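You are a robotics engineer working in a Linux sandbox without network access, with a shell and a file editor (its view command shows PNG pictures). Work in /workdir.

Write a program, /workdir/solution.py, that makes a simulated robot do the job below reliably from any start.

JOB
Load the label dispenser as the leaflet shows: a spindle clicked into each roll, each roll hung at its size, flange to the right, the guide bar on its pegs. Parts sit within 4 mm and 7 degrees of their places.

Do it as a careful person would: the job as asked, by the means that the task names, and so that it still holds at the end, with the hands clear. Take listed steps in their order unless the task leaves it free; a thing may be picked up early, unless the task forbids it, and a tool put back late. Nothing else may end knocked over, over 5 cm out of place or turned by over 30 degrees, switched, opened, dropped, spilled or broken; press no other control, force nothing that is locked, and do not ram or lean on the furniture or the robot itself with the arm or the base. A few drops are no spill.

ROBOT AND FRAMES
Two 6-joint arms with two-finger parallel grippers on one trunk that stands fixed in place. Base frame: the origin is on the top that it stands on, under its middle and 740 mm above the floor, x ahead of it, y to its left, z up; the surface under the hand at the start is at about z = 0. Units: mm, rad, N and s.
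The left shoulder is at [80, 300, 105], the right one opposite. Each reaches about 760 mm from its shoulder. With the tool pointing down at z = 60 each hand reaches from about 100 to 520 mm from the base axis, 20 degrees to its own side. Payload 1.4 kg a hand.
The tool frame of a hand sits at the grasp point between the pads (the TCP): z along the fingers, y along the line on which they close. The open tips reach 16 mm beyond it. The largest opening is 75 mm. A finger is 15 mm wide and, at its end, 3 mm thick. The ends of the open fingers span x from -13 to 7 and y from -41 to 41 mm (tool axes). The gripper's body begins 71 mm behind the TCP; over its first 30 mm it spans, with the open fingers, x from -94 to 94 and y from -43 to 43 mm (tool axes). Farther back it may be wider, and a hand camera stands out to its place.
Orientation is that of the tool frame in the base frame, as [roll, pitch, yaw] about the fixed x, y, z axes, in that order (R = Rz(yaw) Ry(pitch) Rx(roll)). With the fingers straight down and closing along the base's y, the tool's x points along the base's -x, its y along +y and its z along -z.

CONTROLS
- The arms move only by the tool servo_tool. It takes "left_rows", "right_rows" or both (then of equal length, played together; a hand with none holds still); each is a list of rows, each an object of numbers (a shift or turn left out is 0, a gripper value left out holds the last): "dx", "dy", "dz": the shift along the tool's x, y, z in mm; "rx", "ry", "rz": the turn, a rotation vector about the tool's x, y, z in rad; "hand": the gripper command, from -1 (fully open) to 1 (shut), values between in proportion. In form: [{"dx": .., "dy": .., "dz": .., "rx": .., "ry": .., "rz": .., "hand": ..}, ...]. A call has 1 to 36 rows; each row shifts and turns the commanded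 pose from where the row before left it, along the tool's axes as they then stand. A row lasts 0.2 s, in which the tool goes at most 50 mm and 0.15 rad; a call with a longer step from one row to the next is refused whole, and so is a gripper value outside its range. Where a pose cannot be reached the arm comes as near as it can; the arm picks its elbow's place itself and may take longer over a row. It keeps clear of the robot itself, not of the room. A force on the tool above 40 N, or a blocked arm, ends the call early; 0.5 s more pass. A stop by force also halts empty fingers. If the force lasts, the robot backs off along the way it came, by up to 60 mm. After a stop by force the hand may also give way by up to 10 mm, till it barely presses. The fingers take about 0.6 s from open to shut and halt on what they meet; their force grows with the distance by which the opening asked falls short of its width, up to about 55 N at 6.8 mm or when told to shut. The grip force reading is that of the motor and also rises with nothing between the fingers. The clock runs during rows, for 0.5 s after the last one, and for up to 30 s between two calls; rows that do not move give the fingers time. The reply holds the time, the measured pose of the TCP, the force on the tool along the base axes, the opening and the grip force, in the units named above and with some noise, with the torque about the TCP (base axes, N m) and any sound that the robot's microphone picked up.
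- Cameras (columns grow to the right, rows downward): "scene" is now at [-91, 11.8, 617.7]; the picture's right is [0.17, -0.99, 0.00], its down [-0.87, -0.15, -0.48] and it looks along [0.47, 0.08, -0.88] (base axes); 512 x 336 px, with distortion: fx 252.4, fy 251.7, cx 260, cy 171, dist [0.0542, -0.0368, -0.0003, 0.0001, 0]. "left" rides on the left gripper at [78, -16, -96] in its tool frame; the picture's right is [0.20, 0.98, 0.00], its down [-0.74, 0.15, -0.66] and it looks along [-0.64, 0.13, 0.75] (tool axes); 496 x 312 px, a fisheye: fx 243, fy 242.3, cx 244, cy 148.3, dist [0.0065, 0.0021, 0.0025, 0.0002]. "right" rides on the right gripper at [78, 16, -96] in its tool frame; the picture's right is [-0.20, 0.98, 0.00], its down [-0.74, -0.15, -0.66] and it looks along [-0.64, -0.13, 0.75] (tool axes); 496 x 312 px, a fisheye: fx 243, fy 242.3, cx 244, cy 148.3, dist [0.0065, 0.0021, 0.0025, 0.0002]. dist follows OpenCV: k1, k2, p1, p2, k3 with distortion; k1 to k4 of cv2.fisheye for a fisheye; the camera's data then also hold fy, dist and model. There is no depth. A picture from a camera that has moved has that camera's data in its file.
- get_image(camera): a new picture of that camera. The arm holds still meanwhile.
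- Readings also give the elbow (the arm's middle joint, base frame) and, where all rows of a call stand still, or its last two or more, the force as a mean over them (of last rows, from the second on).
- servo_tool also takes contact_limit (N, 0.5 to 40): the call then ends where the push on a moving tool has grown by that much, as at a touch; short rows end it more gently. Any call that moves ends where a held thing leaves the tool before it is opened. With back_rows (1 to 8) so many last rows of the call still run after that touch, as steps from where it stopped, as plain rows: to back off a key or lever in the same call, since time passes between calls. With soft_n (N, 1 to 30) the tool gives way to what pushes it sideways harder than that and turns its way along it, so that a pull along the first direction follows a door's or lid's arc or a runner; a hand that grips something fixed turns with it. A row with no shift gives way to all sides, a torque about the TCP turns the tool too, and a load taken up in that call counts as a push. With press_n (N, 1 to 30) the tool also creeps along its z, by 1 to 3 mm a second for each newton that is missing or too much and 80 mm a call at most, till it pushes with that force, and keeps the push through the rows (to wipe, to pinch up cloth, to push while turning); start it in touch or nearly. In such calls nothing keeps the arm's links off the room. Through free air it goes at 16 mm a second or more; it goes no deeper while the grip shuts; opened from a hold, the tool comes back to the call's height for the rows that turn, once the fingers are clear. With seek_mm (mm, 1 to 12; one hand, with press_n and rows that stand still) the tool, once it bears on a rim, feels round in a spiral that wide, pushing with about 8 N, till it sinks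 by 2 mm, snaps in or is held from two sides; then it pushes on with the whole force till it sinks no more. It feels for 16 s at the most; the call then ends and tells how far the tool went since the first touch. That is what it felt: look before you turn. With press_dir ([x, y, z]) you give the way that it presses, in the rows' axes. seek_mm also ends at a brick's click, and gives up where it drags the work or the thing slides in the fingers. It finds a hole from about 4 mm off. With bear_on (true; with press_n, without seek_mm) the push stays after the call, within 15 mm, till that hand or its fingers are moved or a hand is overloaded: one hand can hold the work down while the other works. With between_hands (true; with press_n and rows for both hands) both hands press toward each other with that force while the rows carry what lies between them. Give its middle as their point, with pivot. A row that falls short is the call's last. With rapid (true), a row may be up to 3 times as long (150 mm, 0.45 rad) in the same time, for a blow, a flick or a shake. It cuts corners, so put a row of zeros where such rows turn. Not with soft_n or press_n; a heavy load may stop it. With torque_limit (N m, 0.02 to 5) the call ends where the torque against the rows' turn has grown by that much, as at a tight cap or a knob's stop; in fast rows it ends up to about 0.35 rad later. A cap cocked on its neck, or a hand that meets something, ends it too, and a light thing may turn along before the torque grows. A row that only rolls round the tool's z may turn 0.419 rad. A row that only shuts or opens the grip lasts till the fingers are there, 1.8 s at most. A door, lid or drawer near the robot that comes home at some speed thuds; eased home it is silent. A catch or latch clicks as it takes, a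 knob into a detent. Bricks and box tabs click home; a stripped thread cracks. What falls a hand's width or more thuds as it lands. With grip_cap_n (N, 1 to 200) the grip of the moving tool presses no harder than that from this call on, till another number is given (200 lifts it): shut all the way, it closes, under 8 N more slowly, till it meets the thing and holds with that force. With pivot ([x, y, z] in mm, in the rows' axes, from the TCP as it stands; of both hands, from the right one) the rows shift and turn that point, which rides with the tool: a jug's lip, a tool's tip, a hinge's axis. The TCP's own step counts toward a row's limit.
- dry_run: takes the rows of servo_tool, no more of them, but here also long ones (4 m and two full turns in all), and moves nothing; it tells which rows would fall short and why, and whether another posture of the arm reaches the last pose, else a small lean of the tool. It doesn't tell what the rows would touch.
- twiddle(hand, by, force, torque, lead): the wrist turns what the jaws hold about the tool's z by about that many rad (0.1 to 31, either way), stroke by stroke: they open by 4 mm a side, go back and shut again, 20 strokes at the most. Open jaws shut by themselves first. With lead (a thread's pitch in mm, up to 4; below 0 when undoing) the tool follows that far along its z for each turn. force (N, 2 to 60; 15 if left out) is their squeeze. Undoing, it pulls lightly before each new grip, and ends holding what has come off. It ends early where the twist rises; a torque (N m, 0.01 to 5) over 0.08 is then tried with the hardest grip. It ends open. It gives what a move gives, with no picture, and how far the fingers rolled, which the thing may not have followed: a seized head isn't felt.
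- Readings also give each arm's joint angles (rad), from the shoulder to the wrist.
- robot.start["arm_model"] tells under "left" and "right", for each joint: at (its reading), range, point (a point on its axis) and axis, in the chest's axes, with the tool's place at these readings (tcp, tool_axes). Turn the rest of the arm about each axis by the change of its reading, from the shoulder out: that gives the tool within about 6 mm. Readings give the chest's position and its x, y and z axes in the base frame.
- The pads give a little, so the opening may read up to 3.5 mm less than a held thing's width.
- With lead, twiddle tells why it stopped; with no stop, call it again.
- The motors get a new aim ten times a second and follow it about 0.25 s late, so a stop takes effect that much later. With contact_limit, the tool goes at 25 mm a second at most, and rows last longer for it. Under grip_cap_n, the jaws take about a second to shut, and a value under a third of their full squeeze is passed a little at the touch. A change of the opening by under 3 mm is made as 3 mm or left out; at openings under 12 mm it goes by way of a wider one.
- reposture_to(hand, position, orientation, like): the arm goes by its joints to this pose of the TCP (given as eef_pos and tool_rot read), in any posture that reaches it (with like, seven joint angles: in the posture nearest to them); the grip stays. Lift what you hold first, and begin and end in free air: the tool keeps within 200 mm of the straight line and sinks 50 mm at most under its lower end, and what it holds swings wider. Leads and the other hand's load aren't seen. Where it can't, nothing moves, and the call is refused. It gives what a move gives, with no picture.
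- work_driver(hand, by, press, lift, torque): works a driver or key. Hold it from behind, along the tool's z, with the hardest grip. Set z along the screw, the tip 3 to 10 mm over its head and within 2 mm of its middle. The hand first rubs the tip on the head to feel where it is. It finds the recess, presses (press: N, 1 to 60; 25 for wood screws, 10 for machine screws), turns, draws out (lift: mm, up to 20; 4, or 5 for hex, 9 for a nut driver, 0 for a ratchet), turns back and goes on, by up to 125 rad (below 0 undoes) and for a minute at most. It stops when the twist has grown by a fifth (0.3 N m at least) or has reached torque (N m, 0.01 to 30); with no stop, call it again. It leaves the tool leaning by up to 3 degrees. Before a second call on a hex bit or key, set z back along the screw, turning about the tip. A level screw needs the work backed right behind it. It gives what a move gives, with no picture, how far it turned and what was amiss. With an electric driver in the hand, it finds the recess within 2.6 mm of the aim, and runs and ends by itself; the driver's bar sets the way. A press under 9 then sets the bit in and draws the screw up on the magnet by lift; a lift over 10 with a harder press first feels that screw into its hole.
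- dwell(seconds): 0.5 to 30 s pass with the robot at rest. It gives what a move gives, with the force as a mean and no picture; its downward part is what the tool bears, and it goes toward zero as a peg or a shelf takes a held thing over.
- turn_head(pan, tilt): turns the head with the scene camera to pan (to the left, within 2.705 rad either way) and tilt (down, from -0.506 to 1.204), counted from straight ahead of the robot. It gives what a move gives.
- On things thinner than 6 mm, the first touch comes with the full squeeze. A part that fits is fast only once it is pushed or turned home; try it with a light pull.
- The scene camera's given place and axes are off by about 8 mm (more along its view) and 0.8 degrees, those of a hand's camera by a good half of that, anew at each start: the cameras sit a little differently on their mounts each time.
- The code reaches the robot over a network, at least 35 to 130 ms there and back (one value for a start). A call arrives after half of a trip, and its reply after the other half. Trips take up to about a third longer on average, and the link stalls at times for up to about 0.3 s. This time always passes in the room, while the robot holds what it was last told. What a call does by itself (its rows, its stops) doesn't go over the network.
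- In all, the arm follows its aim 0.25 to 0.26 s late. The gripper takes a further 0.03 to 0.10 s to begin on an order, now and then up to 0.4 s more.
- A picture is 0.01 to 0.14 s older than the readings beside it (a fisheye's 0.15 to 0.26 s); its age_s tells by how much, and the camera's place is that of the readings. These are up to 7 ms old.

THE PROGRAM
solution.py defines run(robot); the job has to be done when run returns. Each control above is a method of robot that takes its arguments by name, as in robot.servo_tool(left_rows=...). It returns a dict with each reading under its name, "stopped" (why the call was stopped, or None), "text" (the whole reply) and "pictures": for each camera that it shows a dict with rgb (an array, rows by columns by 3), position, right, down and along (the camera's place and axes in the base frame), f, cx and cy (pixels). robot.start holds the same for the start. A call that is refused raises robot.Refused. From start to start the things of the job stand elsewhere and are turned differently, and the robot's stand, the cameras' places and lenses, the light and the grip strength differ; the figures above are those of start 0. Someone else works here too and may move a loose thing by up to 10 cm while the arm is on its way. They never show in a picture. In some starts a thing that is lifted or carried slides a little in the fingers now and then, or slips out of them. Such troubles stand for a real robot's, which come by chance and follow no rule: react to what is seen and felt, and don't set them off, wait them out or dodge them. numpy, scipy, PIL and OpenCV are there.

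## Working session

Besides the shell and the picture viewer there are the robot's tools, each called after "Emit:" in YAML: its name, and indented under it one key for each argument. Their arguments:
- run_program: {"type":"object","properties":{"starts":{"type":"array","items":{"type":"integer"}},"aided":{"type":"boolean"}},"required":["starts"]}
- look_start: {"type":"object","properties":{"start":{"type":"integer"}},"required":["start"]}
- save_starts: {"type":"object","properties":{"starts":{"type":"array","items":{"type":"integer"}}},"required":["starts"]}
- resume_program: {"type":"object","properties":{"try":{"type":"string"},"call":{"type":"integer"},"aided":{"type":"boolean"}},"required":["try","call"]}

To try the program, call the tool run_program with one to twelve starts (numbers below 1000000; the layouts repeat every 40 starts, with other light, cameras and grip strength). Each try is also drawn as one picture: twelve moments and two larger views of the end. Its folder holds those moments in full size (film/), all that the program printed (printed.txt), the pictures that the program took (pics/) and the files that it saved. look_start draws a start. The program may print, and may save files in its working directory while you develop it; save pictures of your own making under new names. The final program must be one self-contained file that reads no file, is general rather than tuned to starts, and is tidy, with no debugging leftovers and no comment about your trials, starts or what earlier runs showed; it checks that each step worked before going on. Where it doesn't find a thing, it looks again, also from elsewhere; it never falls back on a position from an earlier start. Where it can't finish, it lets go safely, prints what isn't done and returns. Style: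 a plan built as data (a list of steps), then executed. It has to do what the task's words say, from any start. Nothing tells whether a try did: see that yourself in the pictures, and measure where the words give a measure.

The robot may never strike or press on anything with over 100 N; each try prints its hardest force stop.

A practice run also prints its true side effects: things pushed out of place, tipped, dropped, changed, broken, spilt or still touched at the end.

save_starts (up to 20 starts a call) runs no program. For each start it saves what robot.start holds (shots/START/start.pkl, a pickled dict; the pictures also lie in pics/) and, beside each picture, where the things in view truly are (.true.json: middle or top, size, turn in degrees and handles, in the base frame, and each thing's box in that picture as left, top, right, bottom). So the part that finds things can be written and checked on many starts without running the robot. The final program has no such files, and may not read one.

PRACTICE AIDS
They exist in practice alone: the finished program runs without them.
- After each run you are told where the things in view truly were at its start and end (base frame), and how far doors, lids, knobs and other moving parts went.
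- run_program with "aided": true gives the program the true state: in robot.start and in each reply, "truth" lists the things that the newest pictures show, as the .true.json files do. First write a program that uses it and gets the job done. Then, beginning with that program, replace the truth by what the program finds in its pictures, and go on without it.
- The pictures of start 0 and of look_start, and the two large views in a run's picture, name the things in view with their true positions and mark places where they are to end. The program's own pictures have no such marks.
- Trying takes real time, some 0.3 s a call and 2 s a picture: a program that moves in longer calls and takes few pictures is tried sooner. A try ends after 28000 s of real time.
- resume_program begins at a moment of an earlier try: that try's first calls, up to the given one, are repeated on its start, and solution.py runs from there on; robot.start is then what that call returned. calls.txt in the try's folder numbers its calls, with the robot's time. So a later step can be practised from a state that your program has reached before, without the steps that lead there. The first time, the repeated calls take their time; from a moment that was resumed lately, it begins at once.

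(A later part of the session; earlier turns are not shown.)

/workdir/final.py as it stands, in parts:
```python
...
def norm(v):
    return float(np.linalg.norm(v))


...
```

Emit:
run_program:
  starts: [324,325,326,327,328,329,330,331,332,333,334,335]

```text
start 324: the program ran to its end; ended at 871 s after 570 calls; force stops 0; side effects: none; picture: runs/068_start324/film.png
truly, at the start (base frame, mm): dispenser base middle [298.0, 47.0, 32.0], turned -91.0 degrees; label roll middle [320.0, 277.0, 28.0], turned -96.0 degrees; label roll middle [409.0, 148.0, 10.0], turned 73.0 degrees; label roll middle [240.0, 310.0, 28.0], turned 13.0 degrees; guide bar middle [148.0, 17.0, 6.0], turned -100.0 degrees; roll spindle middle [176.0, -224.0, 15.0], turned 152.0 degrees; roll spindle middle [280.0, -153.0, 28.0], turned 85.0 degrees; roll spindle middle [413.0, 13.0, 15.0], turned -175.0 degrees; cone holder middle [400.0, -322.0, 21.0], turned -90.0 degrees; loading block middle [320.0, 277.0, 9.0], turned -96.0 degrees; cone holder middle [315.0, -322.0, 21.0], turned -90.0 degrees; cone dish middle [399.0, -405.0, 6.0], turned -90.0 degrees; cone dish middle [307.0, -405.0, 6.0], turned -90.0 degrees; cone holder middle [230.0, -322.0, 21.0], turned -90.0 degrees; spindle block middle [280.0, -153.0, 9.0], turned -95.0 degrees; cone dish middle [215.0, -405.0, 6.0], turned -90.0 degrees
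truly, at the end (base frame, mm): dispenser base middle [298.0, 47.0, 32.0], turned -91.0 degrees; label roll middle [312.0, 119.0, 52.0], turned -1.0 degrees; label roll middle [310.0, 48.0, 52.0], turned 179.0 degrees; label roll middle [310.0, -24.0, 52.0], turned 179.0 degrees; guide bar middle [271.0, 47.0, 21.0], turned -91.0 degrees; roll spindle middle [310.0, -25.0, 52.0], turned -1.0 degrees; roll spindle middle [310.0, 46.0, 52.0], turned -1.0 degrees; roll spindle middle [312.0, 118.0, 52.0], turned -1.0 degrees
The dispenser is loaded.

start 325: the program ran to its end; ended at 1018 s after 626 calls; force stops 0; side effects: none; picture: runs/068_start325/film.png
truly, at the start (base frame, mm): dispenser base middle [245.0, -35.0, 32.0], turned -90.0 degrees; label roll middle [273.0, 243.0, 28.0], turned -88.0 degrees; label roll middle [374.0, 67.0, 10.0], turned -151.0 degrees; label roll middle [157.0, 269.0, 24.0], turned 100.0 degrees; guide bar middle [94.0, 59.0, 6.0], turned 99.0 degrees; roll spindle middle [316.0, -269.0, 15.0], turned 21.0 degrees; roll spindle middle [260.0, -200.0, 28.0], turned 90.0 degrees; roll spindle middle [340.0, -200.0, 28.0], turned 90.0 degrees; cone holder middle [350.0, -372.0, 21.0], turned -90.0 degrees; loading block middle [273.0, 243.0, 9.0], turned -88.0 degrees; cone holder middle [265.0, -372.0, 21.0], turned -90.0 degrees; spindle block middle [260.0, -200.0, 9.0], turned -90.0 degrees; cone dish middle [349.0, -455.0, 6.0], turned -90.0 degrees; cone dish middle [257.0, -455.0, 6.0], turned -90.0 degrees; cone holder middle [180.0, -372.0, 21.0], turned -90.0 degrees; label dispenser leaflet middle [529.0, 59.0, 133.0], turned -90.0 degrees
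truly, at the end (base frame, mm): dispenser base middle [245.0, -35.0, 32.0], turned -90.0 degrees; label roll middle [257.0, 39.0, 52.0], turned -180.0 degrees; label roll middle [257.0, -33.0, 52.0], turned -180.0 degrees; label roll middle [258.0, -105.0, 52.0], turned -180.0 degrees; guide bar middle [218.0, -35.0, 21.0], turned 90.0 degrees; roll spindle middle [258.0, -107.0, 52.0], turned 0.0 degrees; roll spindle middle [257.0, 38.0, 52.0], turned 0.0 degrees; roll spindle middle [257.0, -34.0, 52.0], turned 0.0 degrees
lay roll XL on the loading block: the left hand is held back
The dispenser is loaded.

start 326: the program ran to its end; ended at 967 s after 605 calls; force stops 0; side effects: none; picture: runs/068_start326/film.png
truly, at the start (base frame, mm): dispenser base middle [273.0, 57.0, 32.0], turned -88.0 degrees; label roll middle [337.0, 319.0, 28.0], turned 63.0 degrees; label roll middle [416.0, 167.0, 10.0], turned 37.0 degrees; label roll middle [244.0, 313.0, 28.0], turned 86.0 degrees; guide bar middle [153.0, 52.0, 6.0], turned -76.0 degrees; roll spindle middle [201.0, -235.0, 15.0], turned -80.0 degrees; roll spindle middle [368.0, -226.0, 15.0], turned 4.0 degrees; roll spindle middle [398.0, 41.0, 15.0], turned 147.0 degrees; cone holder middle [400.0, -322.0, 21.0], turned -90.0 degrees; cone holder middle [315.0, -322.0, 21.0], turned -90.0 degrees; cone dish middle [399.0, -405.0, 6.0], turned -90.0 degrees; loading block middle [267.0, 301.0, 9.0], turned -94.0 degrees; cone dish middle [307.0, -405.0, 6.0], turned -90.0 degrees; cone holder middle [230.0, -322.0, 21.0], turned -90.0 degrees; spindle block middle [310.0, -150.0, 9.0], turned -90.0 degrees; cone dish middle [215.0, -405.0, 6.0], turned -90.0 degrees
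truly, at the end (base frame, mm): dispenser base middle [273.0, 57.0, 32.0], turned -88.0 degrees; label roll middle [284.0, 130.0, 52.0], turned -178.0 degrees; label roll middle [286.0, 60.0, 52.0], turned -178.0 degrees; label roll middle [288.0, -13.0, 52.0], turned 2.0 degrees; guide bar middle [246.0, 56.0, 21.0], turned -88.0 degrees; roll spindle middle [288.0, -14.0, 52.0], turned 2.0 degrees; roll spindle middle [286.0, 58.0, 52.0], turned 2.0 degrees; roll spindle middle [284.0, 128.0, 52.0], turned 2.0 degrees
The dispenser is loaded.

start 327: the program ran to its end; ended at 813 s after 517 calls; force stops 0; side effects: none; picture: runs/068_start327/film.png
truly, at the start (base frame, mm): dispenser base middle [319.0, 30.0, 32.0], turned -80.0 degrees; label roll middle [251.0, 353.0, 10.0], turned 9.0 degrees; label roll middle [280.0, 244.0, 28.0], turned -40.0 degrees; label roll middle [178.0, 252.0, 28.0], turned 14.0 degrees; guide bar middle [169.0, 33.0, 6.0], turned -105.0 degrees; roll spindle middle [151.0, -183.0, 28.0], turned 101.0 degrees; roll spindle middle [229.0, -168.0, 28.0], turned 101.0 degrees; roll spindle middle [308.0, -153.0, 28.0], turned 101.0 degrees; cone holder middle [400.0, -322.0, 21.0], turned -90.0 degrees; cone holder middle [315.0, -322.0, 21.0], turned -90.0 degrees; cone dish middle [399.0, -405.0, 6.0], turned -90.0 degrees; loading block middle [258.0, 258.0, 9.0], turned -86.0 degrees; cone dish middle [307.0, -405.0, 6.0], turned -90.0 degrees; cone holder middle [230.0, -322.0, 21.0], turned -90.0 degrees; spindle block middle [229.0, -168.0, 9.0], turned -79.0 degrees; cone dish middle [215.0, -405.0, 6.0], turned -90.0 degrees
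truly, at the end (base frame, mm): dispenser base middle [319.0, 30.0, 32.0], turned -80.0 degrees; label roll middle [319.0, 105.0, 52.0], turned -170.0 degrees; label roll middle [331.0, 34.0, 52.0], turned -170.0 degrees; label roll middle [344.0, -36.0, 52.0], turned -170.0 degrees; guide bar middle [291.0, 26.0, 21.0], turned -80.0 degrees; roll spindle middle [344.0, -38.0, 52.0], turned 10.0 degrees; roll spindle middle [331.0, 32.0, 52.0], turned 10.0 degrees; roll spindle middle [319.0, 103.0, 52.0], turned -170.0 degrees
The dispenser is loaded.

start 328: the program ran to its end; ended at 955 s after 613 calls; force stops 0; side effects: none; picture: runs/068_start328/film.png
truly, at the start (base frame, mm): dispenser base middle [299.0, 48.0, 32.0], turned -89.0 degrees; label roll middle [353.0, 331.0, 10.0], turned -60.0 degrees; label roll middle [426.0, 222.0, 28.0], turned 59.0 degrees; label roll middle [246.0, 274.0, 28.0], turned -16.0 degrees; guide bar middle [137.0, 51.0, 6.0], turned -54.0 degrees; roll spindle middle [197.0, -153.0, 28.0], turned 81.0 degrees; roll spindle middle [276.0, -166.0, 28.0], turned 81.0 degrees; roll spindle middle [430.0, -28.0, 15.0], turned -36.0 degrees; cone holder middle [400.0, -322.0, 21.0], turned -90.0 degrees; cone holder middle [315.0, -322.0, 21.0], turned -90.0 degrees; loading block middle [341.0, 247.0, 9.0], turned -92.0 degrees; cone dish middle [399.0, -405.0, 6.0], turned -90.0 degrees; cone dish middle [307.0, -405.0, 6.0], turned -90.0 degrees; cone holder middle [230.0, -322.0, 21.0], turned -90.0 degrees; spindle block middle [276.0, -166.0, 9.0], turned -99.0 degrees; cone dish middle [215.0, -405.0, 6.0], turned -90.0 degrees
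truly, at the end (base frame, mm): dispenser base middle [299.0, 48.0, 32.0], turned -89.0 degrees; label roll middle [310.0, 122.0, 52.0], turned -179.0 degrees; label roll middle [311.0, 52.0, 52.0], turned 1.0 degrees; label roll middle [312.0, -22.0, 52.0], turned 1.0 degrees; guide bar middle [271.0, 48.0, 21.0], turned -89.0 degrees; roll spindle middle [312.0, -23.0, 52.0], turned 1.0 degrees; roll spindle middle [311.0, 50.0, 52.0], turned 1.0 degrees; roll spindle middle [310.0, 120.0, 52.0], turned 1.0 degrees
The dispenser is loaded.

start 329: the program ran to its end; ended at 877 s after 536 calls; force stops 0; side effects: none; picture: runs/068_start329/film.png
truly, at the start (base frame, mm): dispenser base middle [382.0, 24.0, 32.0], turned 101.0 degrees; label roll middle [275.0, 220.0, 28.0], turned -20.0 degrees; label roll middle [413.0, 210.0, 25.0], turned -18.0 degrees; label roll middle [239.0, 324.0, 10.0], turned -3.0 degrees; guide bar middle [140.0, 57.0, 6.0], turned -67.0 degrees; roll spindle middle [245.0, -4.0, 15.0], turned 84.0 degrees; roll spindle middle [293.0, -166.0, 28.0], turned 93.0 degrees; roll spindle middle [372.0, -162.0, 28.0], turned 93.0 degrees; cone holder middle [400.0, -322.0, 21.0], turned -90.0 degrees; cone holder middle [315.0, -322.0, 21.0], turned -90.0 degrees; loading block middle [311.0, 245.0, 9.0], turned -87.0 degrees; cone dish middle [399.0, -405.0, 6.0], turned -90.0 degrees; cone dish middle [307.0, -405.0, 6.0], turned -90.0 degrees; cone holder middle [230.0, -322.0, 21.0], turned -90.0 degrees; spindle block middle [293.0, -166.0, 9.0], turned -87.0 degrees; cone dish middle [215.0, -405.0, 6.0], turned -90.0 degrees
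truly, at the end (base frame, mm): dispenser base middle [382.0, 24.0, 32.0], turned 101.0 degrees; label roll middle [385.0, -50.0, 52.0], turned -169.0 degrees; label roll middle [370.0, 19.0, 52.0], turned 11.0 degrees; label roll middle [356.0, 91.0, 52.0], turned -169.0 degrees; guide bar middle [410.0, 30.0, 21.0], turned -79.0 degrees; roll spindle middle [385.0, -49.0, 52.0], turned -169.0 degrees; roll spindle middle [370.0, 21.0, 52.0], turned 11.0 degrees; roll spindle middle [356.0, 93.0, 52.0], turned 11.0 degrees
The dispenser is loaded.

start 330: the program ran to its end; ended at 871 s after 546 calls; force stops 0; side effects: none; picture: runs/068_start330/film.png
truly, at the start (base frame, mm): dispenser base middle [308.0, -78.0, 32.0], turned -90.0 degrees; label roll middle [244.0, 197.0, 28.0], turned -75.0 degrees; label roll middle [371.0, 171.0, 19.0], turned -48.0 degrees; label roll middle [142.0, 160.0, 28.0], turned 48.0 degrees; guide bar middle [191.0, -27.0, 6.0], turned -84.0 degrees; roll spindle middle [264.0, -362.0, 15.0], turned -93.0 degrees; roll spindle middle [361.0, -353.0, 15.0], turned -109.0 degrees; roll spindle middle [472.0, -316.0, 15.0], turned 19.0 degrees; spindle block middle [310.0, -250.0, 9.0], turned -90.0 degrees; cone holder middle [400.0, -422.0, 21.0], turned -90.0 degrees; cone holder middle [315.0, -422.0, 21.0], turned -90.0 degrees; loading block middle [244.0, 197.0, 9.0], turned -75.0 degrees; cone holder middle [230.0, -422.0, 21.0], turned -90.0 degrees; cone dish middle [399.0, -505.0, 6.0], turned -90.0 degrees; cone dish middle [307.0, -505.0, 6.0], turned -90.0 degrees; label dispenser leaflet middle [574.0, -50.0, 133.0], turned -90.0 degrees
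truly, at the end (base frame, mm): dispenser base middle [308.0, -78.0, 32.0], turned -90.0 degrees; label roll middle [320.0, -6.0, 52.0], turned -180.0 degrees; label roll middle [320.0, -77.0, 52.0], turned 1.0 degrees; label roll middle [320.0, -149.0, 52.0], turned -180.0 degrees; guide bar middle [280.0, -77.0, 21.0], turned 90.0 degrees; roll spindle middle [320.0, -79.0, 52.0], turned 1.0 degrees; roll spindle middle [320.0, -151.0, 52.0], turned 0.0 degrees; roll spindle middle [320.0, -7.0, 52.0], turned 0.0 degrees
The dispenser is loaded.

start 331: the program ran to its end; ended at 971 s after 606 calls; force stops 0; side effects: none; picture: runs/068_start331/film.png
truly, at the start (base frame, mm): dispenser base middle [274.0, 23.0, 32.0], turned -96.0 degrees; label roll middle [363.0, 322.0, 24.0], turned -80.0 degrees; label roll middle [405.0, 218.0, 10.0], turned -73.0 degrees; label roll middle [210.0, 329.0, 22.0], turned 140.0 degrees; guide bar middle [107.0, 63.0, 6.0], turned 91.0 degrees; roll spindle middle [226.0, -147.0, 28.0], turned 89.0 degrees; roll spindle middle [379.0, -245.0, 15.0], turned -178.0 degrees; roll spindle middle [386.0, -149.0, 28.0], turned 89.0 degrees; cone holder middle [400.0, -322.0, 21.0], turned -90.0 degrees; cone holder middle [315.0, -322.0, 21.0], turned -90.0 degrees; loading block middle [300.0, 281.0, 9.0], turned -91.0 degrees; cone dish middle [399.0, -405.0, 6.0], turned -90.0 degrees; cone dish middle [307.0, -405.0, 6.0], turned -90.0 degrees; cone holder middle [230.0, -322.0, 21.0], turned -90.0 degrees; spindle block middle [306.0, -148.0, 9.0], turned -91.0 degrees; cone dish middle [215.0, -405.0, 6.0], turned -90.0 degrees
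truly, at the end (base frame, mm): dispenser base middle [274.0, 23.0, 32.0], turned -96.0 degrees; label roll middle [294.0, 94.0, 52.0], turned 174.0 degrees; label roll middle [287.0, 25.0, 52.0], turned 175.0 degrees; label roll middle [279.0, -48.0, 52.0], turned 174.0 degrees; guide bar middle [247.0, 27.0, 21.0], turned -96.0 degrees; roll spindle middle [294.0, 93.0, 52.0], turned -6.0 degrees; roll spindle middle [279.0, -49.0, 52.0], turned -6.0 degrees; roll spindle middle [287.0, 24.0, 52.0], turned -6.0 degrees
The dispenser is loaded.

start 332: the program ran to its end; ended at 950 s after 617 calls; force stops 0; side effects: none; picture: runs/068_start332/film.png
truly, at the start (base frame, mm): dispenser base middle [294.0, -43.0, 32.0], turned -89.0 degrees; label roll middle [311.0, 209.0, 19.0], turned 151.0 degrees; label roll middle [429.0, 234.0, 10.0], turned 24.0 degrees; label roll middle [222.0, 238.0, 10.0], turned 23.0 degrees; guide bar middle [170.0, -44.0, 6.0], turned -71.0 degrees; roll spindle middle [223.0, -263.0, 28.0], turned 86.0 degrees; roll spindle middle [303.0, -269.0, 28.0], turned 86.0 degrees; roll spindle middle [388.0, -41.0, 15.0], turned 148.0 degrees; spindle block middle [303.0, -269.0, 9.0], turned -94.0 degrees; cone holder middle [400.0, -422.0, 21.0], turned -90.0 degrees; cone holder middle [315.0, -422.0, 21.0], turned -90.0 degrees; loading block middle [302.0, 149.0, 9.0], turned -88.0 degrees; cone holder middle [230.0, -422.0, 21.0], turned -90.0 degrees; cone dish middle [399.0, -505.0, 6.0], turned -90.0 degrees; cone dish middle [307.0, -505.0, 6.0], turned -90.0 degrees; label dispenser leaflet middle [546.0, -45.0, 133.0], turned -91.0 degrees
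truly, at the end (base frame, mm): dispenser base middle [294.0, -43.0, 32.0], turned -89.0 degrees; label roll middle [304.0, 32.0, 52.0], turned -179.0 degrees; label roll middle [307.0, -40.0, 52.0], turned 1.0 degrees; label roll middle [308.0, -112.0, 52.0], turned -178.0 degrees; guide bar middle [267.0, -43.0, 21.0], turned -88.0 degrees; roll spindle middle [308.0, -114.0, 52.0], turned 2.0 degrees; roll spindle middle [307.0, -42.0, 52.0], turned 1.0 degrees; roll spindle middle [304.0, 30.0, 52.0], turned 1.0 degrees
The dispenser is loaded.

start 333: the program ran to its end; ended at 1115 s after 714 calls; force stops 0; side effects: none; picture: runs/068_start333/film.png
truly, at the start (base frame, mm): dispenser base middle [288.0, 50.0, 32.0], turned -90.0 degrees; label roll middle [319.0, 296.0, 28.0], turned -105.0 degrees; label roll middle [404.0, 168.0, 10.0], turned 162.0 degrees; label roll middle [240.0, 298.0, 28.0], turned 71.0 degrees; guide bar middle [110.0, 94.0, 6.0], turned -111.0 degrees; roll spindle middle [151.0, -117.0, 28.0], turned 89.0 degrees; roll spindle middle [378.0, -233.0, 15.0], turned -77.0 degrees; roll spindle middle [407.0, -113.0, 15.0], turned 10.0 degrees; cone holder middle [400.0, -322.0, 21.0], turned -90.0 degrees; loading block middle [319.0, 296.0, 9.0], turned -105.0 degrees; cone holder middle [315.0, -322.0, 21.0], turned -90.0 degrees; cone dish middle [399.0, -405.0, 6.0], turned -90.0 degrees; cone dish middle [307.0, -405.0, 6.0], turned -90.0 degrees; cone holder middle [230.0, -322.0, 21.0], turned -90.0 degrees; cone dish middle [215.0, -405.0, 6.0], turned -90.0 degrees; spindle block middle [231.0, -118.0, 9.0], turned -91.0 degrees
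truly, at the end (base frame, mm): dispenser base middle [287.0, 50.0, 32.0], turned -90.0 degrees; label roll middle [300.0, 123.0, 52.0], turned 0.0 degrees; label roll middle [300.0, 51.0, 52.0], turned 180.0 degrees; label roll middle [299.0, -19.0, 52.0], turned -180.0 degrees; guide bar middle [260.0, 49.0, 21.0], turned -90.0 degrees; roll spindle middle [300.0, 50.0, 52.0], turned 0.0 degrees; roll spindle middle [299.0, -21.0, 52.0], turned 0.0 degrees; roll spindle middle [300.0, 122.0, 52.0], turned 0.0 degrees
put the guide bar on its pegs: the guide bar stops 11 mm above its place
The dispenser is loaded.

start 334: the program ran to its end; ended at 1031 s after 646 calls; force stops 0; side effects: none; picture: runs/068_start334/film.png
truly, at the start (base frame, mm): dispenser base middle [276.0, -80.0, 32.0], turned -94.0 degrees; label roll middle [211.0, 113.0, 28.0], turned 175.0 degrees; label roll middle [387.0, 241.0, 10.0], turned 38.0 degrees; label roll middle [253.0, 236.0, 10.0], turned -45.0 degrees; guide bar middle [139.0, -58.0, 6.0], turned -112.0 degrees; roll spindle middle [196.0, -279.0, 28.0], turned 91.0 degrees; roll spindle middle [276.0, -278.0, 28.0], turned 91.0 degrees; roll spindle middle [418.0, -54.0, 15.0], turned 28.0 degrees; cone holder middle [400.0, -422.0, 21.0], turned -90.0 degrees; spindle block middle [276.0, -278.0, 9.0], turned -89.0 degrees; cone holder middle [315.0, -422.0, 21.0], turned -90.0 degrees; cone holder middle [230.0, -422.0, 21.0], turned -90.0 degrees; cone dish middle [399.0, -505.0, 6.0], turned -90.0 degrees; loading block middle [245.0, 136.0, 9.0], turned -85.0 degrees; cone dish middle [307.0, -505.0, 6.0], turned -90.0 degrees; cone dish middle [215.0, -505.0, 6.0], turned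 -90.0 degrees
truly, at the end (base frame, mm): dispenser base middle [276.0, -80.0, 32.0], turned -94.0 degrees; label roll middle [293.0, -6.0, 52.0], turned -4.0 degrees; label roll middle [289.0, -80.0, 52.0], turned -4.0 degrees; label roll middle [285.0, -150.0, 52.0], turned 176.0 degrees; guide bar middle [249.0, -79.0, 21.0], turned -94.0 degrees; roll spindle middle [284.0, -152.0, 52.0], turned -4.0 degrees; roll spindle middle [289.0, -82.0, 52.0], turned -4.0 degrees; roll spindle middle [293.0, -8.0, 52.0], turned 176.0 degrees
lay roll L on the loading block: the black roll is not between the fingers
The dispenser is loaded.

start 335: the program ran to its end; ended at 999 s after 630 calls; force stops 0; side effects: none; picture: runs/068_start335/film.png
truly, at the start (base frame, mm): dispenser base middle [280.0, 38.0, 32.0], turned -93.0 degrees; label roll middle [296.0, 340.0, 10.0], turned -148.0 degrees; label roll middle [356.0, 225.0, 28.0], turned -36.0 degrees; label roll middle [220.0, 227.0, 28.0], turned 39.0 degrees; guide bar middle [130.0, 6.0, 6.0], turned -89.0 degrees; roll spindle middle [147.0, -200.0, 28.0], turned 105.0 degrees; roll spindle middle [225.0, -180.0, 28.0], turned 105.0 degrees; roll spindle middle [421.0, -3.0, 15.0], turned -28.0 degrees; cone holder middle [400.0, -322.0, 21.0], turned -90.0 degrees; cone holder middle [315.0, -322.0, 21.0], turned -90.0 degrees; loading block middle [313.0, 248.0, 9.0], turned -93.0 degrees; cone dish middle [399.0, -405.0, 6.0], turned -90.0 degrees; cone dish middle [307.0, -405.0, 6.0], turned -90.0 degrees; cone holder middle [230.0, -322.0, 21.0], turned -90.0 degrees; spindle block middle [225.0, -180.0, 9.0], turned -75.0 degrees; cone dish middle [215.0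, -405.0, 6.0], turned -90.0 degrees
truly, at the end (base frame, mm): dispenser base middle [280.0, 38.0, 32.0], turned -93.0 degrees; label roll middle [295.0, 112.0, 52.0], turned -3.0 degrees; label roll middle [292.0, 40.0, 52.0], turned 177.0 degrees; label roll middle [289.0, -32.0, 52.0], turned 177.0 degrees; guide bar middle [252.0, 40.0, 21.0], turned -93.0 degrees; roll spindle middle [288.0, -33.0, 52.0], turned -3.0 degrees; roll spindle middle [292.0, 38.0, 52.0], turned -3.0 degrees; roll spindle middle [295.0, 110.0, 52.0], turned 177.0 degrees
put the guide bar on its pegs: the left arm does not reach
The dispenser is loaded.
```

```bash
cd /workdir; ls runs/068_start324 | head; cat > /tmp/m2.py <<'E'
import numpy as np,sys
def measure(D):
  for s,(d,rolls,bar,sp) in D.items():
    a=np.radians(d[2]); R=np.array([[np.cos(a),np.sin(a)],[-np.sin(a),np.cos(a)]])
    loc=lambda p:R@(np.array(p[:2])-d[:2])-(0,12.5)
    ang=lambda y,o:abs((y-d[2]-o+90)%180-90)
    r=np.array([loc(p)-((k-1)*72,0) for k,p in enumerate(rolls)])
    S=sorted((loc(p) for p in sp),key=lambda p:p[0]); S=np.array([p-((k-1)*72,0) for k,p in enumerate(S)])
    print(s,'roll max',np.linalg.norm(r,axis=1).max().round(1),'| spindle max',np.linalg.norm(S,axis=1).max().round(1),'flange side',(S-r)[:,0].round(1),'| bar',np.linalg.norm(loc(bar)-(0,-40)).round(1),'| deg',max([ang(p[2],90) for p in rolls]+[ang(bar[2],0)]))
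E
cd /tmp; python3 - <<'E'
from m2 import *
measure({324:((298,47,-91),[(312,119,-1),(310,48,179),(310,-24,179)],(271,47,-91),[(310,-25),(310,46),(312,118)]),
325:((245,-35,-90),[(257,39,-180),(257,-33,-180),(258,-105,-180)],(218,-35,90),[(258,-107),(257,38),(257,-34)]),
326:((273,57,-88),[(284,130,-178),(286,60,-178),(288,-13,2)],(246,56,-88),[(288,-14),(286,58),(284,128)]),
327:((319,30,-80),[(319,105,-170),(331,34,-170),(344,-36,-170)],(291,26,-80),[(344,-38),(331,32),(319,103)]),
328:((299,48,-89),[(310,122,-179),(311,52,1),(312,-22,1)],(271,48,-89),[(312,-23),(311,50),(310,120)]),
329:((382,24,101),[(385,-50,-169),(370,19,11),(356,91,-169)],(410,30,-79),[(385,-49),(370,21),(356,93)]),
330:((308,-78,-90),[(320,-6,-180),(320,-77,1),(320,-149,-180)],(280,-77,90),[(320,-79),(320,-151),(320,-7)]),
331:((274,23,-96),[(294,94,174),(287,25,175),(279,-48,174)],(247,27,-96),[(294,93),(279,-49),(287,24)]),
332:((294,-43,-89),[(304,32,-179),(307,-40,1),(308,-112,-178)],(267,-43,-88),[(308,-114),(307,-42),(304,30)]),
333:((287,50,-90),[(300,123,0),(300,51,180),(299,-19,-180)],(260,49,-90),[(300,50),(299,-21),(300,122)]),
334:((276,-80,-94),[(293,-6,-4),(289,-80,-4),(285,-150,176)],(249,-79,-94),[(284,-152),(289,-82),(293,-8)]),
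335:((280,38,-93),[(295,112,-3),(292,40,177),(289,-32,177)],(252,40,-93),[(288,-33),(292,38),(295,110)])})
E
```

```text
calls.txt
film
film.png
pics
printed.txt
solution.py
324 roll max 1.4 | spindle max 0.9 flange side [1. 2. 1.] | bar 0.7 | deg 0
325 roll max 2.1 | spindle max 1.1 flange side [1. 1. 2.] | bar 0.5 | deg 0
326 roll max 2.6 | spindle max 1.7 flange side [2. 2. 1.] | bar 0.5 | deg 0
327 roll max 2.7 | spindle max 0.8 flange side [2. 2. 2.] | bar 1.2 | deg 0
328 roll max 3.8 | spindle max 1.9 flange side [2. 2. 1.] | bar 0.7 | deg 0
329 roll max 2.6 | spindle max 1.5 flange side [1. 2. 2.] | bar 1.3 | deg 0
330 roll max 1.1 | spindle max 1.1 flange side [1. 2. 2.] | bar 1.1 | deg 1
331 roll max 3.4 | spindle max 2.4 flange side [1. 1. 1.] | bar 1.2 | deg 1
332 roll max 3.1 | spindle max 1.5 flange side [2. 2. 2.] | bar 0.7 | deg 1
333 roll max 3.0 | spindle max 1.1 flange side [1. 1. 2.] | bar 1.1 | deg 0
334 roll max 3.1 | spindle max 1.2 flange side [2.  2.  2.1] | bar 1.0 | deg 0
335 roll max 3.0 | spindle max 1.7 flange side [2.  2.  1.1] | bar 0.8 | deg 0
```

Emit:
run_program:
  starts: [342,343,344,345,346,347,348,349,350,351,352,353]

```text
start 342: the program ran to its end; ended at 969 s after 605 calls; force stops 0; side effects: none; picture: runs/069_start342/film.png
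truly, at the start (base frame, mm): dispenser base middle [295.0, 47.0, 32.0], turned -92.0 degrees; label roll middle [312.0, 222.0, 24.0], turned 178.0 degrees; label roll middle [416.0, 203.0, 20.0], turned 20.0 degrees; label roll middle [223.0, 270.0, 28.0], turned 6.0 degrees; guide bar middle [122.0, 13.0, 6.0], turned 100.0 degrees; roll spindle middle [246.0, -152.0, 28.0], turned 91.0 degrees; roll spindle middle [412.0, -238.0, 15.0], turned -103.0 degrees; roll spindle middle [418.0, -79.0, 15.0], turned -132.0 degrees; cone holder middle [400.0, -322.0, 21.0], turned -90.0 degrees; cone holder middle [315.0, -322.0, 21.0], turned -90.0 degrees; loading block middle [303.0, 265.0, 9.0], turned -94.0 degrees; cone dish middle [399.0, -405.0, 6.0], turned -90.0 degrees; cone dish middle [307.0, -405.0, 6.0], turned -90.0 degrees; spindle block middle [326.0, -151.0, 9.0], turned -89.0 degrees; cone holder middle [230.0, -322.0, 21.0], turned -90.0 degrees; cone dish middle [215.0, -405.0, 6.0], turned -90.0 degrees
truly, at the end (base frame, mm): dispenser base middle [295.0, 47.0, 32.0], turned -92.0 degrees; label roll middle [309.0, 119.0, 52.0], turned 178.0 degrees; label roll middle [308.0, 48.0, 52.0], turned 178.0 degrees; label roll middle [305.0, -24.0, 52.0], turned 178.0 degrees; guide bar middle [268.0, 47.0, 21.0], turned -92.0 degrees; roll spindle middle [308.0, 47.0, 52.0], turned -2.0 degrees; roll spindle middle [305.0, -25.0, 52.0], turned -2.0 degrees; roll spindle middle [309.0, 118.0, 52.0], turned 178.0 degrees
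The dispenser is loaded.

start 343: the program ran to its end; ended at 954 s after 598 calls; force stops 0; side effects: none; picture: runs/069_start343/film.png
truly, at the start (base frame, mm): dispenser base middle [285.0, 68.0, 32.0], turned -95.0 degrees; label roll middle [319.0, 301.0, 28.0], turned -115.0 degrees; label roll middle [440.0, 276.0, 23.0], turned 140.0 degrees; label roll middle [253.0, 356.0, 28.0], turned 173.0 degrees; guide bar middle [146.0, 45.0, 6.0], turned -85.0 degrees; roll spindle middle [231.0, -122.0, 28.0], turned 89.0 degrees; roll spindle middle [274.0, -249.0, 15.0], turned -54.0 degrees; roll spindle middle [346.0, -236.0, 15.0], turned -125.0 degrees; cone holder middle [400.0, -322.0, 21.0], turned -90.0 degrees; cone holder middle [315.0, -322.0, 21.0], turned -90.0 degrees; loading block middle [319.0, 301.0, 9.0], turned -115.0 degrees; cone dish middle [399.0, -405.0, 6.0], turned -90.0 degrees; cone dish middle [307.0, -405.0, 6.0], turned -90.0 degrees; cone holder middle [230.0, -322.0, 21.0], turned -90.0 degrees; spindle block middle [311.0, -124.0, 9.0], turned -91.0 degrees; cone dish middle [215.0, -405.0, 6.0], turned -90.0 degrees
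truly, at the end (base frame, mm): dispenser base middle [285.0, 68.0, 32.0], turned -95.0 degrees; label roll middle [304.0, 140.0, 52.0], turned -5.0 degrees; label roll middle [297.0, 69.0, 52.0], turned -5.0 degrees; label roll middle [290.0, -3.0, 52.0], turned -5.0 degrees; guide bar middle [257.0, 71.0, 21.0], turned 85.0 degrees; roll spindle middle [304.0, 139.0, 52.0], turned -5.0 degrees; roll spindle middle [290.0, -4.0, 52.0], turned -5.0 degrees; roll spindle middle [297.0, 68.0, 52.0], turned -5.0 degrees
hang roll M at its size: the left arm was stopped: stopped in row 5 (left hand): the held thing left the tool; the commanded pose is now the measured one
The dispenser is loaded.

start 344: the program ran to its end; ended at 937 s after 588 calls; force stops 0; side effects: none; picture: runs/069_start344/film.png
truly, at the start (base frame, mm): dispenser base middle [278.0, 69.0, 32.0], turned -90.0 degrees; label roll middle [289.0, 338.0, 23.0], turned -92.0 degrees; label roll middle [390.0, 223.0, 10.0], turned 56.0 degrees; label roll middle [217.0, 295.0, 28.0], turned 10.0 degrees; guide bar middle [139.0, 119.0, 6.0], turned 85.0 degrees; roll spindle middle [196.0, -142.0, 28.0], turned 91.0 degrees; roll spindle middle [205.0, -208.0, 15.0], turned -24.0 degrees; roll spindle middle [275.0, -241.0, 15.0], turned -79.0 degrees; cone holder middle [400.0, -322.0, 21.0], turned -90.0 degrees; cone holder middle [315.0, -322.0, 21.0], turned -90.0 degrees; loading block middle [297.0, 294.0, 9.0], turned -90.0 degrees; cone dish middle [399.0, -405.0, 6.0], turned -90.0 degrees; cone dish middle [307.0, -405.0, 6.0], turned -90.0 degrees; cone holder middle [230.0, -322.0, 21.0], turned -90.0 degrees; spindle block middle [276.0, -141.0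, 9.0], turned -89.0 degrees; cone dish middle [215.0, -405.0, 6.0], turned -90.0 degrees
truly, at the end (base frame, mm): dispenser base middle [278.0, 69.0, 32.0], turned -90.0 degrees; label roll middle [290.0, 143.0, 52.0], turned -180.0 degrees; label roll middle [290.0, 72.0, 52.0], turned 0.0 degrees; label roll middle [290.0, -2.0, 52.0], turned -180.0 degrees; guide bar middle [251.0, 70.0, 21.0], turned 90.0 degrees; roll spindle middle [290.0, 142.0, 52.0], turned 0.0 degrees; roll spindle middle [290.0, 70.0, 52.0], turned 0.0 degrees; roll spindle middle [290.0, -3.0, 52.0], turned 0.0 degrees
The dispenser is loaded.

start 345: the program ran to its end; ended at 883 s after 553 calls; force stops 0; side effects: none; picture: runs/069_start345/film.png
truly, at the start (base frame, mm): dispenser base middle [272.0, 62.0, 32.0], turned -89.0 degrees; label roll middle [305.0, 253.0, 28.0], turned -83.0 degrees; label roll middle [371.0, 323.0, 10.0], turned -175.0 degrees; label roll middle [204.0, 266.0, 28.0], turned 145.0 degrees; guide bar middle [174.0, 62.0, 6.0], turned -93.0 degrees; roll spindle middle [371.0, -219.0, 15.0], turned 53.0 degrees; roll spindle middle [286.0, -111.0, 28.0], turned 89.0 degrees; roll spindle middle [398.0, -26.0, 15.0], turned 22.0 degrees; cone holder middle [400.0, -322.0, 21.0], turned -90.0 degrees; cone holder middle [315.0, -322.0, 21.0], turned -90.0 degrees; loading block middle [305.0, 253.0, 9.0], turned -83.0 degrees; cone dish middle [399.0, -405.0, 6.0], turned -90.0 degrees; cone dish middle [307.0, -405.0, 6.0], turned -90.0 degrees; cone holder middle [230.0, -322.0, 21.0], turned -90.0 degrees; spindle block middle [286.0, -111.0, 9.0], turned -91.0 degrees; cone dish middle [215.0, -405.0,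 6.0], turned -90.0 degrees
truly, at the end (base frame, mm): dispenser base middle [272.0, 62.0, 32.0], turned -89.0 degrees; label roll middle [284.0, 137.0, 52.0], turned 1.0 degrees; label roll middle [284.0, 65.0, 52.0], turned 1.0 degrees; label roll middle [286.0, -7.0, 52.0], turned 1.0 degrees; guide bar middle [245.0, 62.0, 21.0], turned -89.0 degrees; roll spindle middle [286.0, -9.0, 52.0], turned 1.0 degrees; roll spindle middle [284.0, 64.0, 52.0], turned 1.0 degrees; roll spindle middle [284.0, 135.0, 52.0], turned -179.0 degrees
The dispenser is loaded.

start 346: the program ran to its end; ended at 949 s after 593 calls; force stops 0; side effects: none; picture: runs/069_start346/film.png
truly, at the start (base frame, mm): dispenser base middle [318.0, -24.0, 32.0], turned -87.0 degrees; label roll middle [337.0, 239.0, 10.0], turned 61.0 degrees; label roll middle [444.0, 235.0, 10.0], turned 20.0 degrees; label roll middle [250.0, 236.0, 10.0], turned -121.0 degrees; guide bar middle [142.0, 35.0, 6.0], turned 84.0 degrees; roll spindle middle [166.0, -205.0, 28.0], turned 67.0 degrees; roll spindle middle [240.0, -237.0, 28.0], turned 67.0 degrees; roll spindle middle [313.0, -268.0, 28.0], turned 67.0 degrees; cone holder middle [400.0, -422.0, 21.0], turned -90.0 degrees; cone holder middle [315.0, -422.0, 21.0], turned -90.0 degrees; loading block middle [310.0, 155.0, 9.0], turned -90.0 degrees; spindle block middle [240.0, -237.0, 9.0], turned -113.0 degrees; cone holder middle [230.0, -422.0, 21.0], turned -90.0 degrees; cone dish middle [399.0, -505.0, 6.0], turned -90.0 degrees; cone dish middle [307.0, -505.0, 6.0], turned -90.0 degrees; label dispenser leaflet middle [560.0, -48.0, 133.0], turned -92.0 degrees
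truly, at the end (base frame, mm): dispenser base middle [318.0, -24.0, 32.0], turned -87.0 degrees; label roll middle [327.0, 50.0, 52.0], turned 3.0 degrees; label roll middle [330.0, -21.0, 52.0], turned -177.0 degrees; label roll middle [333.0, -93.0, 52.0], turned -178.0 degrees; guide bar middle [290.0, -25.0, 21.0], turned 93.0 degrees; roll spindle middle [327.0, 48.0, 52.0], turned -177.0 degrees; roll spindle middle [330.0, -23.0, 52.0], turned 3.0 degrees; roll spindle middle [333.0, -95.0, 52.0], turned -177.0 degrees
The dispenser is loaded.

start 347: the program ran to its end; ended at 903 s after 576 calls; force stops 0; side effects: none; picture: runs/069_start347/film.png
truly, at the start (base frame, mm): dispenser base middle [324.0, -52.0, 32.0], turned -89.0 degrees; label roll middle [245.0, 127.0, 28.0], turned -88.0 degrees; label roll middle [370.0, 197.0, 10.0], turned -16.0 degrees; label roll middle [140.0, 184.0, 10.0], turned 177.0 degrees; guide bar middle [153.0, -49.0, 6.0], turned -99.0 degrees; roll spindle middle [169.0, -294.0, 28.0], turned 107.0 degrees; roll spindle middle [246.0, -271.0, 28.0], turned 107.0 degrees; roll spindle middle [438.0, -171.0, 15.0], turned 52.0 degrees; cone holder middle [400.0, -422.0, 21.0], turned -90.0 degrees; cone holder middle [315.0, -422.0, 21.0], turned -90.0 degrees; spindle block middle [246.0, -271.0, 9.0], turned -73.0 degrees; cone holder middle [230.0, -422.0, 21.0], turned -90.0 degrees; cone dish middle [399.0, -505.0, 6.0], turned -90.0 degrees; loading block middle [245.0, 127.0, 9.0], turned -88.0 degrees; cone dish middle [307.0, -505.0, 6.0], turned -90.0 degrees; label dispenser leaflet middle [574.0, -50.0, 133.0], turned -90.0 degrees
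truly, at the end (base frame, mm): dispenser base middle [324.0, -52.0, 32.0], turned -89.0 degrees; label roll middle [336.0, 23.0, 52.0], turned 1.0 degrees; label roll middle [336.0, -49.0, 52.0], turned -178.0 degrees; label roll middle [337.0, -121.0, 52.0], turned -179.0 degrees; guide bar middle [297.0, -53.0, 21.0], turned -89.0 degrees; roll spindle middle [337.0, -123.0, 52.0], turned 1.0 degrees; roll spindle middle [336.0, -51.0, 52.0], turned 2.0 degrees; roll spindle middle [336.0, 22.0, 52.0], turned 1.0 degrees
The dispenser is loaded.

start 348: the program ran to its end; ended at 956 s after 589 calls; force stops 0; side effects: none; picture: runs/069_start348/film.png
truly, at the start (base frame, mm): dispenser base middle [358.0, -40.0, 32.0], turned -68.0 degrees; label roll middle [236.0, 193.0, 28.0], turned -99.0 degrees; label roll middle [340.0, 181.0, 28.0], turned 149.0 degrees; label roll middle [198.0, 56.0, 10.0], turned -33.0 degrees; guide bar middle [102.0, -88.0, 6.0], turned 88.0 degrees; roll spindle middle [305.0, -324.0, 15.0], turned 70.0 degrees; roll spindle middle [296.0, -243.0, 28.0], turned 84.0 degrees; roll spindle middle [429.0, -329.0, 15.0], turned -176.0 degrees; spindle block middle [296.0, -243.0, 9.0], turned -96.0 degrees; cone holder middle [400.0, -422.0, 21.0], turned -90.0 degrees; cone holder middle [315.0, -422.0, 21.0], turned -90.0 degrees; loading block middle [236.0, 193.0, 9.0], turned -99.0 degrees; cone holder middle [230.0, -422.0, 21.0], turned -90.0 degrees; cone dish middle [399.0, -505.0, 6.0], turned -90.0 degrees; cone dish middle [307.0, -505.0, 6.0], turned -90.0 degrees; cone dish middle [215.0, -505.0, 6.0], turned -90.0 degrees
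truly, at the end (base frame, mm): dispenser base middle [358.0, -40.0, 32.0], turned -68.0 degrees; label roll middle [342.0, 32.0, 52.0], turned -158.0 degrees; label roll middle [369.0, -34.0, 52.0], turned 22.0 degrees; label roll middle [395.0, -101.0, 52.0], turned -158.0 degrees; guide bar middle [333.0, -51.0, 21.0], turned -68.0 degrees; roll spindle middle [369.0, -36.0, 52.0], turned -158.0 degrees; roll spindle middle [343.0, 31.0, 52.0], turned 22.0 degrees; roll spindle middle [396.0, -103.0, 52.0], turned -158.0 degrees
The dispenser is loaded.

start 349: the program ran to its end; ended at 922 s after 612 calls; force stops 0; side effects: none; picture: runs/069_start349/film.png
truly, at the start (base frame, mm): dispenser base middle [295.0, 23.0, 32.0], turned -87.0 degrees; label roll middle [225.0, 258.0, 28.0], turned 90.0 degrees; label roll middle [366.0, 273.0, 24.0], turned -5.0 degrees; label roll middle [248.0, 354.0, 10.0], turned 18.0 degrees; guide bar middle [153.0, 30.0, 6.0], turned -87.0 degrees; roll spindle middle [180.0, -199.0, 28.0], turned 104.0 degrees; roll spindle middle [257.0, -179.0, 28.0], turned 104.0 degrees; roll spindle middle [424.0, -117.0, 15.0], turned 59.0 degrees; cone holder middle [400.0, -322.0, 21.0], turned -90.0 degrees; cone holder middle [315.0, -322.0, 21.0], turned -90.0 degrees; cone dish middle [399.0, -405.0, 6.0], turned -90.0 degrees; cone dish middle [307.0, -405.0, 6.0], turned -90.0 degrees; loading block middle [244.0, 252.0, 9.0], turned -80.0 degrees; cone holder middle [230.0, -322.0, 21.0], turned -90.0 degrees; spindle block middle [257.0, -179.0, 9.0], turned -76.0 degrees; cone dish middle [215.0, -405.0, 6.0], turned -90.0 degrees
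truly, at the end (base frame, mm): dispenser base middle [295.0, 23.0, 32.0], turned -87.0 degrees; label roll middle [303.0, 98.0, 52.0], turned -177.0 degrees; label roll middle [307.0, 26.0, 52.0], turned -177.0 degrees; label roll middle [310.0, -47.0, 52.0], turned -177.0 degrees; guide bar middle [267.0, 22.0, 21.0], turned -87.0 degrees; roll spindle middle [310.0, -48.0, 52.0], turned 3.0 degrees; roll spindle middle [307.0, 24.0, 52.0], turned 3.0 degrees; roll spindle middle [303.0, 96.0, 52.0], turned 3.0 degrees
The dispenser is loaded.

start 350: the program ran to its end; ended at 878 s after 555 calls; force stops 0; side effects: none; picture: runs/069_start350/film.png
truly, at the start (base frame, mm): dispenser base middle [283.0, 31.0, 32.0], turned -85.0 degrees; label roll middle [343.0, 205.0, 24.0], turned 87.0 degrees; label roll middle [404.0, 310.0, 19.0], turned -60.0 degrees; label roll middle [292.0, 352.0, 10.0], turned -61.0 degrees; guide bar middle [162.0, 30.0, 6.0], turned -84.0 degrees; roll spindle middle [99.0, -144.0, 28.0], turned 81.0 degrees; roll spindle middle [178.0, -156.0, 28.0], turned 81.0 degrees; roll spindle middle [404.0, -26.0, 15.0], turned 147.0 degrees; cone holder middle [400.0, -322.0, 21.0], turned -90.0 degrees; cone holder middle [315.0, -322.0, 21.0], turned -90.0 degrees; loading block middle [305.0, 247.0, 9.0], turned -89.0 degrees; cone dish middle [399.0, -405.0, 6.0], turned -90.0 degrees; cone dish middle [307.0, -405.0, 6.0], turned -90.0 degrees; cone holder middle [230.0, -322.0, 21.0], turned -90.0 degrees; cone dish middle [215.0, -405.0, 6.0], turned -90.0 degrees; thread stand leaflet middle [584.0, -500.0, 133.0], turned -90.0 degrees
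truly, at the end (base frame, mm): dispenser base middle [283.0, 31.0, 32.0], turned -85.0 degrees; label roll middle [289.0, 107.0, 52.0], turned -175.0 degrees; label roll middle [295.0, 35.0, 52.0], turned -175.0 degrees; label roll middle [301.0, -37.0, 52.0], turned -175.0 degrees; guide bar middle [256.0, 28.0, 21.0], turned -85.0 degrees; roll spindle middle [301.0, -39.0, 52.0], turned 5.0 degrees; roll spindle middle [295.0, 34.0, 52.0], turned 5.0 degrees; roll spindle middle [289.0, 105.0, 52.0], turned 5.0 degrees
The dispenser is loaded.

start 351: the program ran to its end; ended at 992 s after 605 calls; force stops 0; side effects: none; picture: runs/069_start351/film.png
truly, at the start (base frame, mm): dispenser base middle [284.0, -31.0, 32.0], turned -93.0 degrees; label roll middle [311.0, 246.0, 10.0], turned -77.0 degrees; label roll middle [454.0, 229.0, 10.0], turned 71.0 degrees; label roll middle [201.0, 206.0, 19.0], turned -62.0 degrees; guide bar middle [178.0, -67.0, 6.0], turned -91.0 degrees; roll spindle middle [174.0, -248.0, 28.0], turned 61.0 degrees; roll spindle middle [244.0, -288.0, 28.0], turned 61.0 degrees; roll spindle middle [420.0, -200.0, 15.0], turned 2.0 degrees; cone holder middle [400.0, -422.0, 21.0], turned -90.0 degrees; cone holder middle [315.0, -422.0, 21.0], turned -90.0 degrees; spindle block middle [244.0, -288.0, 9.0], turned -119.0 degrees; loading block middle [305.0, 150.0, 9.0], turned -88.0 degrees; cone holder middle [230.0, -422.0, 21.0], turned -90.0 degrees; cone dish middle [399.0, -505.0, 6.0], turned -90.0 degrees; cone dish middle [307.0, -505.0, 6.0], turned -90.0 degrees; label dispenser leaflet middle [581.0, -66.0, 133.0], turned -91.0 degrees
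truly, at the end (base frame, mm): dispenser base middle [274.0, -104.0, 32.0], turned -93.0 degrees; label roll middle [290.0, -33.0, 52.0], turned -3.0 degrees; label roll middle [286.0, -104.0, 52.0], turned -3.0 degrees; label roll middle [283.0, -174.0, 52.0], turned -3.0 degrees; guide bar middle [246.0, -102.0, 21.0], turned 88.0 degrees; roll spindle middle [286.0, -106.0, 52.0], turned 177.0 degrees; roll spindle middle [283.0, -176.0, 52.0], turned 177.0 degrees; roll spindle middle [290.0, -34.0, 52.0], turned -3.0 degrees
The dispenser is loaded.

start 352: the program ran to its end; ended at 991 s after 618 calls; force stops 0; side effects: none; picture: runs/069_start352/film.png
truly, at the start (base frame, mm): dispenser base middle [296.0, 22.0, 32.0], turned -88.0 degrees; label roll middle [362.0, 288.0, 28.0], turned 122.0 degrees; label roll middle [425.0, 135.0, 10.0], turned 47.0 degrees; label roll middle [171.0, 249.0, 10.0], turned -146.0 degrees; guide bar middle [179.0, 34.0, 6.0], turned 90.0 degrees; roll spindle middle [134.0, -203.0, 15.0], turned 163.0 degrees; roll spindle middle [324.0, -216.0, 15.0], turned 47.0 degrees; roll spindle middle [522.0, -236.0, 15.0], turned -44.0 degrees; cone holder middle [400.0, -322.0, 21.0], turned -90.0 degrees; loading block middle [325.0, 291.0, 9.0], turned -97.0 degrees; cone holder middle [315.0, -322.0, 21.0], turned -90.0 degrees; cone dish middle [399.0, -405.0, 6.0], turned -90.0 degrees; cone dish middle [307.0, -405.0, 6.0], turned -90.0 degrees; cone holder middle [230.0, -322.0, 21.0], turned -90.0 degrees; spindle block middle [310.0, -150.0, 9.0], turned -90.0 degrees; cone dish middle [215.0, -405.0, 6.0], turned -90.0 degrees
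truly, at the end (base frame, mm): dispenser base middle [296.0, 22.0, 32.0], turned -88.0 degrees; label roll middle [306.0, 97.0, 52.0], turned 2.0 degrees; label roll middle [309.0, 24.0, 52.0], turned 2.0 degrees; label roll middle [310.0, -47.0, 52.0], turned 2.0 degrees; guide bar middle [268.0, 21.0, 21.0], turned 92.0 degrees; roll spindle middle [309.0, 22.0, 52.0], turned 2.0 degrees; roll spindle middle [306.0, 95.0, 52.0], turned 2.0 degrees; roll spindle middle [310.0, -48.0, 52.0], turned 2.0 degrees
put the guide bar on its pegs: the guide bar is not between the fingers
The dispenser is loaded.

start 353: the program ran to its end; ended at 883 s after 553 calls; force stops 0; side effects: none; picture: runs/069_start353/film.png
truly, at the start (base frame, mm): dispenser base middle [288.0, -50.0, 32.0], turned -90.0 degrees; label roll middle [201.0, 168.0, 28.0], turned -74.0 degrees; label roll middle [399.0, 48.0, 10.0], turned 169.0 degrees; label roll middle [116.0, 123.0, 28.0], turned 127.0 degrees; guide bar middle [136.0, -48.0, 6.0], turned 63.0 degrees; roll spindle middle [230.0, -250.0, 28.0], turned 90.0 degrees; roll spindle middle [222.0, -335.0, 15.0], turned 65.0 degrees; roll spindle middle [391.0, -316.0, 15.0], turned 129.0 degrees; spindle block middle [310.0, -250.0, 9.0], turned -90.0 degrees; cone holder middle [400.0, -422.0, 21.0], turned -90.0 degrees; cone holder middle [315.0, -422.0, 21.0], turned -90.0 degrees; cone holder middle [230.0, -422.0, 21.0], turned -90.0 degrees; cone dish middle [399.0, -505.0, 6.0], turned -90.0 degrees; cone dish middle [307.0, -505.0, 6.0], turned -90.0 degrees; loading block middle [201.0, 168.0, 9.0], turned -74.0 degrees; cone dish middle [215.0, -505.0, 6.0], turned -90.0 degrees
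truly, at the end (base frame, mm): dispenser base middle [288.0, -50.0, 32.0], turned -90.0 degrees; label roll middle [300.0, 24.0, 52.0], turned -180.0 degrees; label roll middle [300.0, -48.0, 52.0], turned 180.0 degrees; label roll middle [300.0, -120.0, 52.0], turned 0.0 degrees; guide bar middle [260.0, -51.0, 21.0], turned 90.0 degrees; roll spindle middle [300.0, 23.0, 52.0], turned 0.0 degrees; roll spindle middle [300.0, -49.0, 52.0], turned 180.0 degrees; roll spindle middle [300.0, -122.0, 52.0], turned 0.0 degrees
The dispenser is loaded.
```

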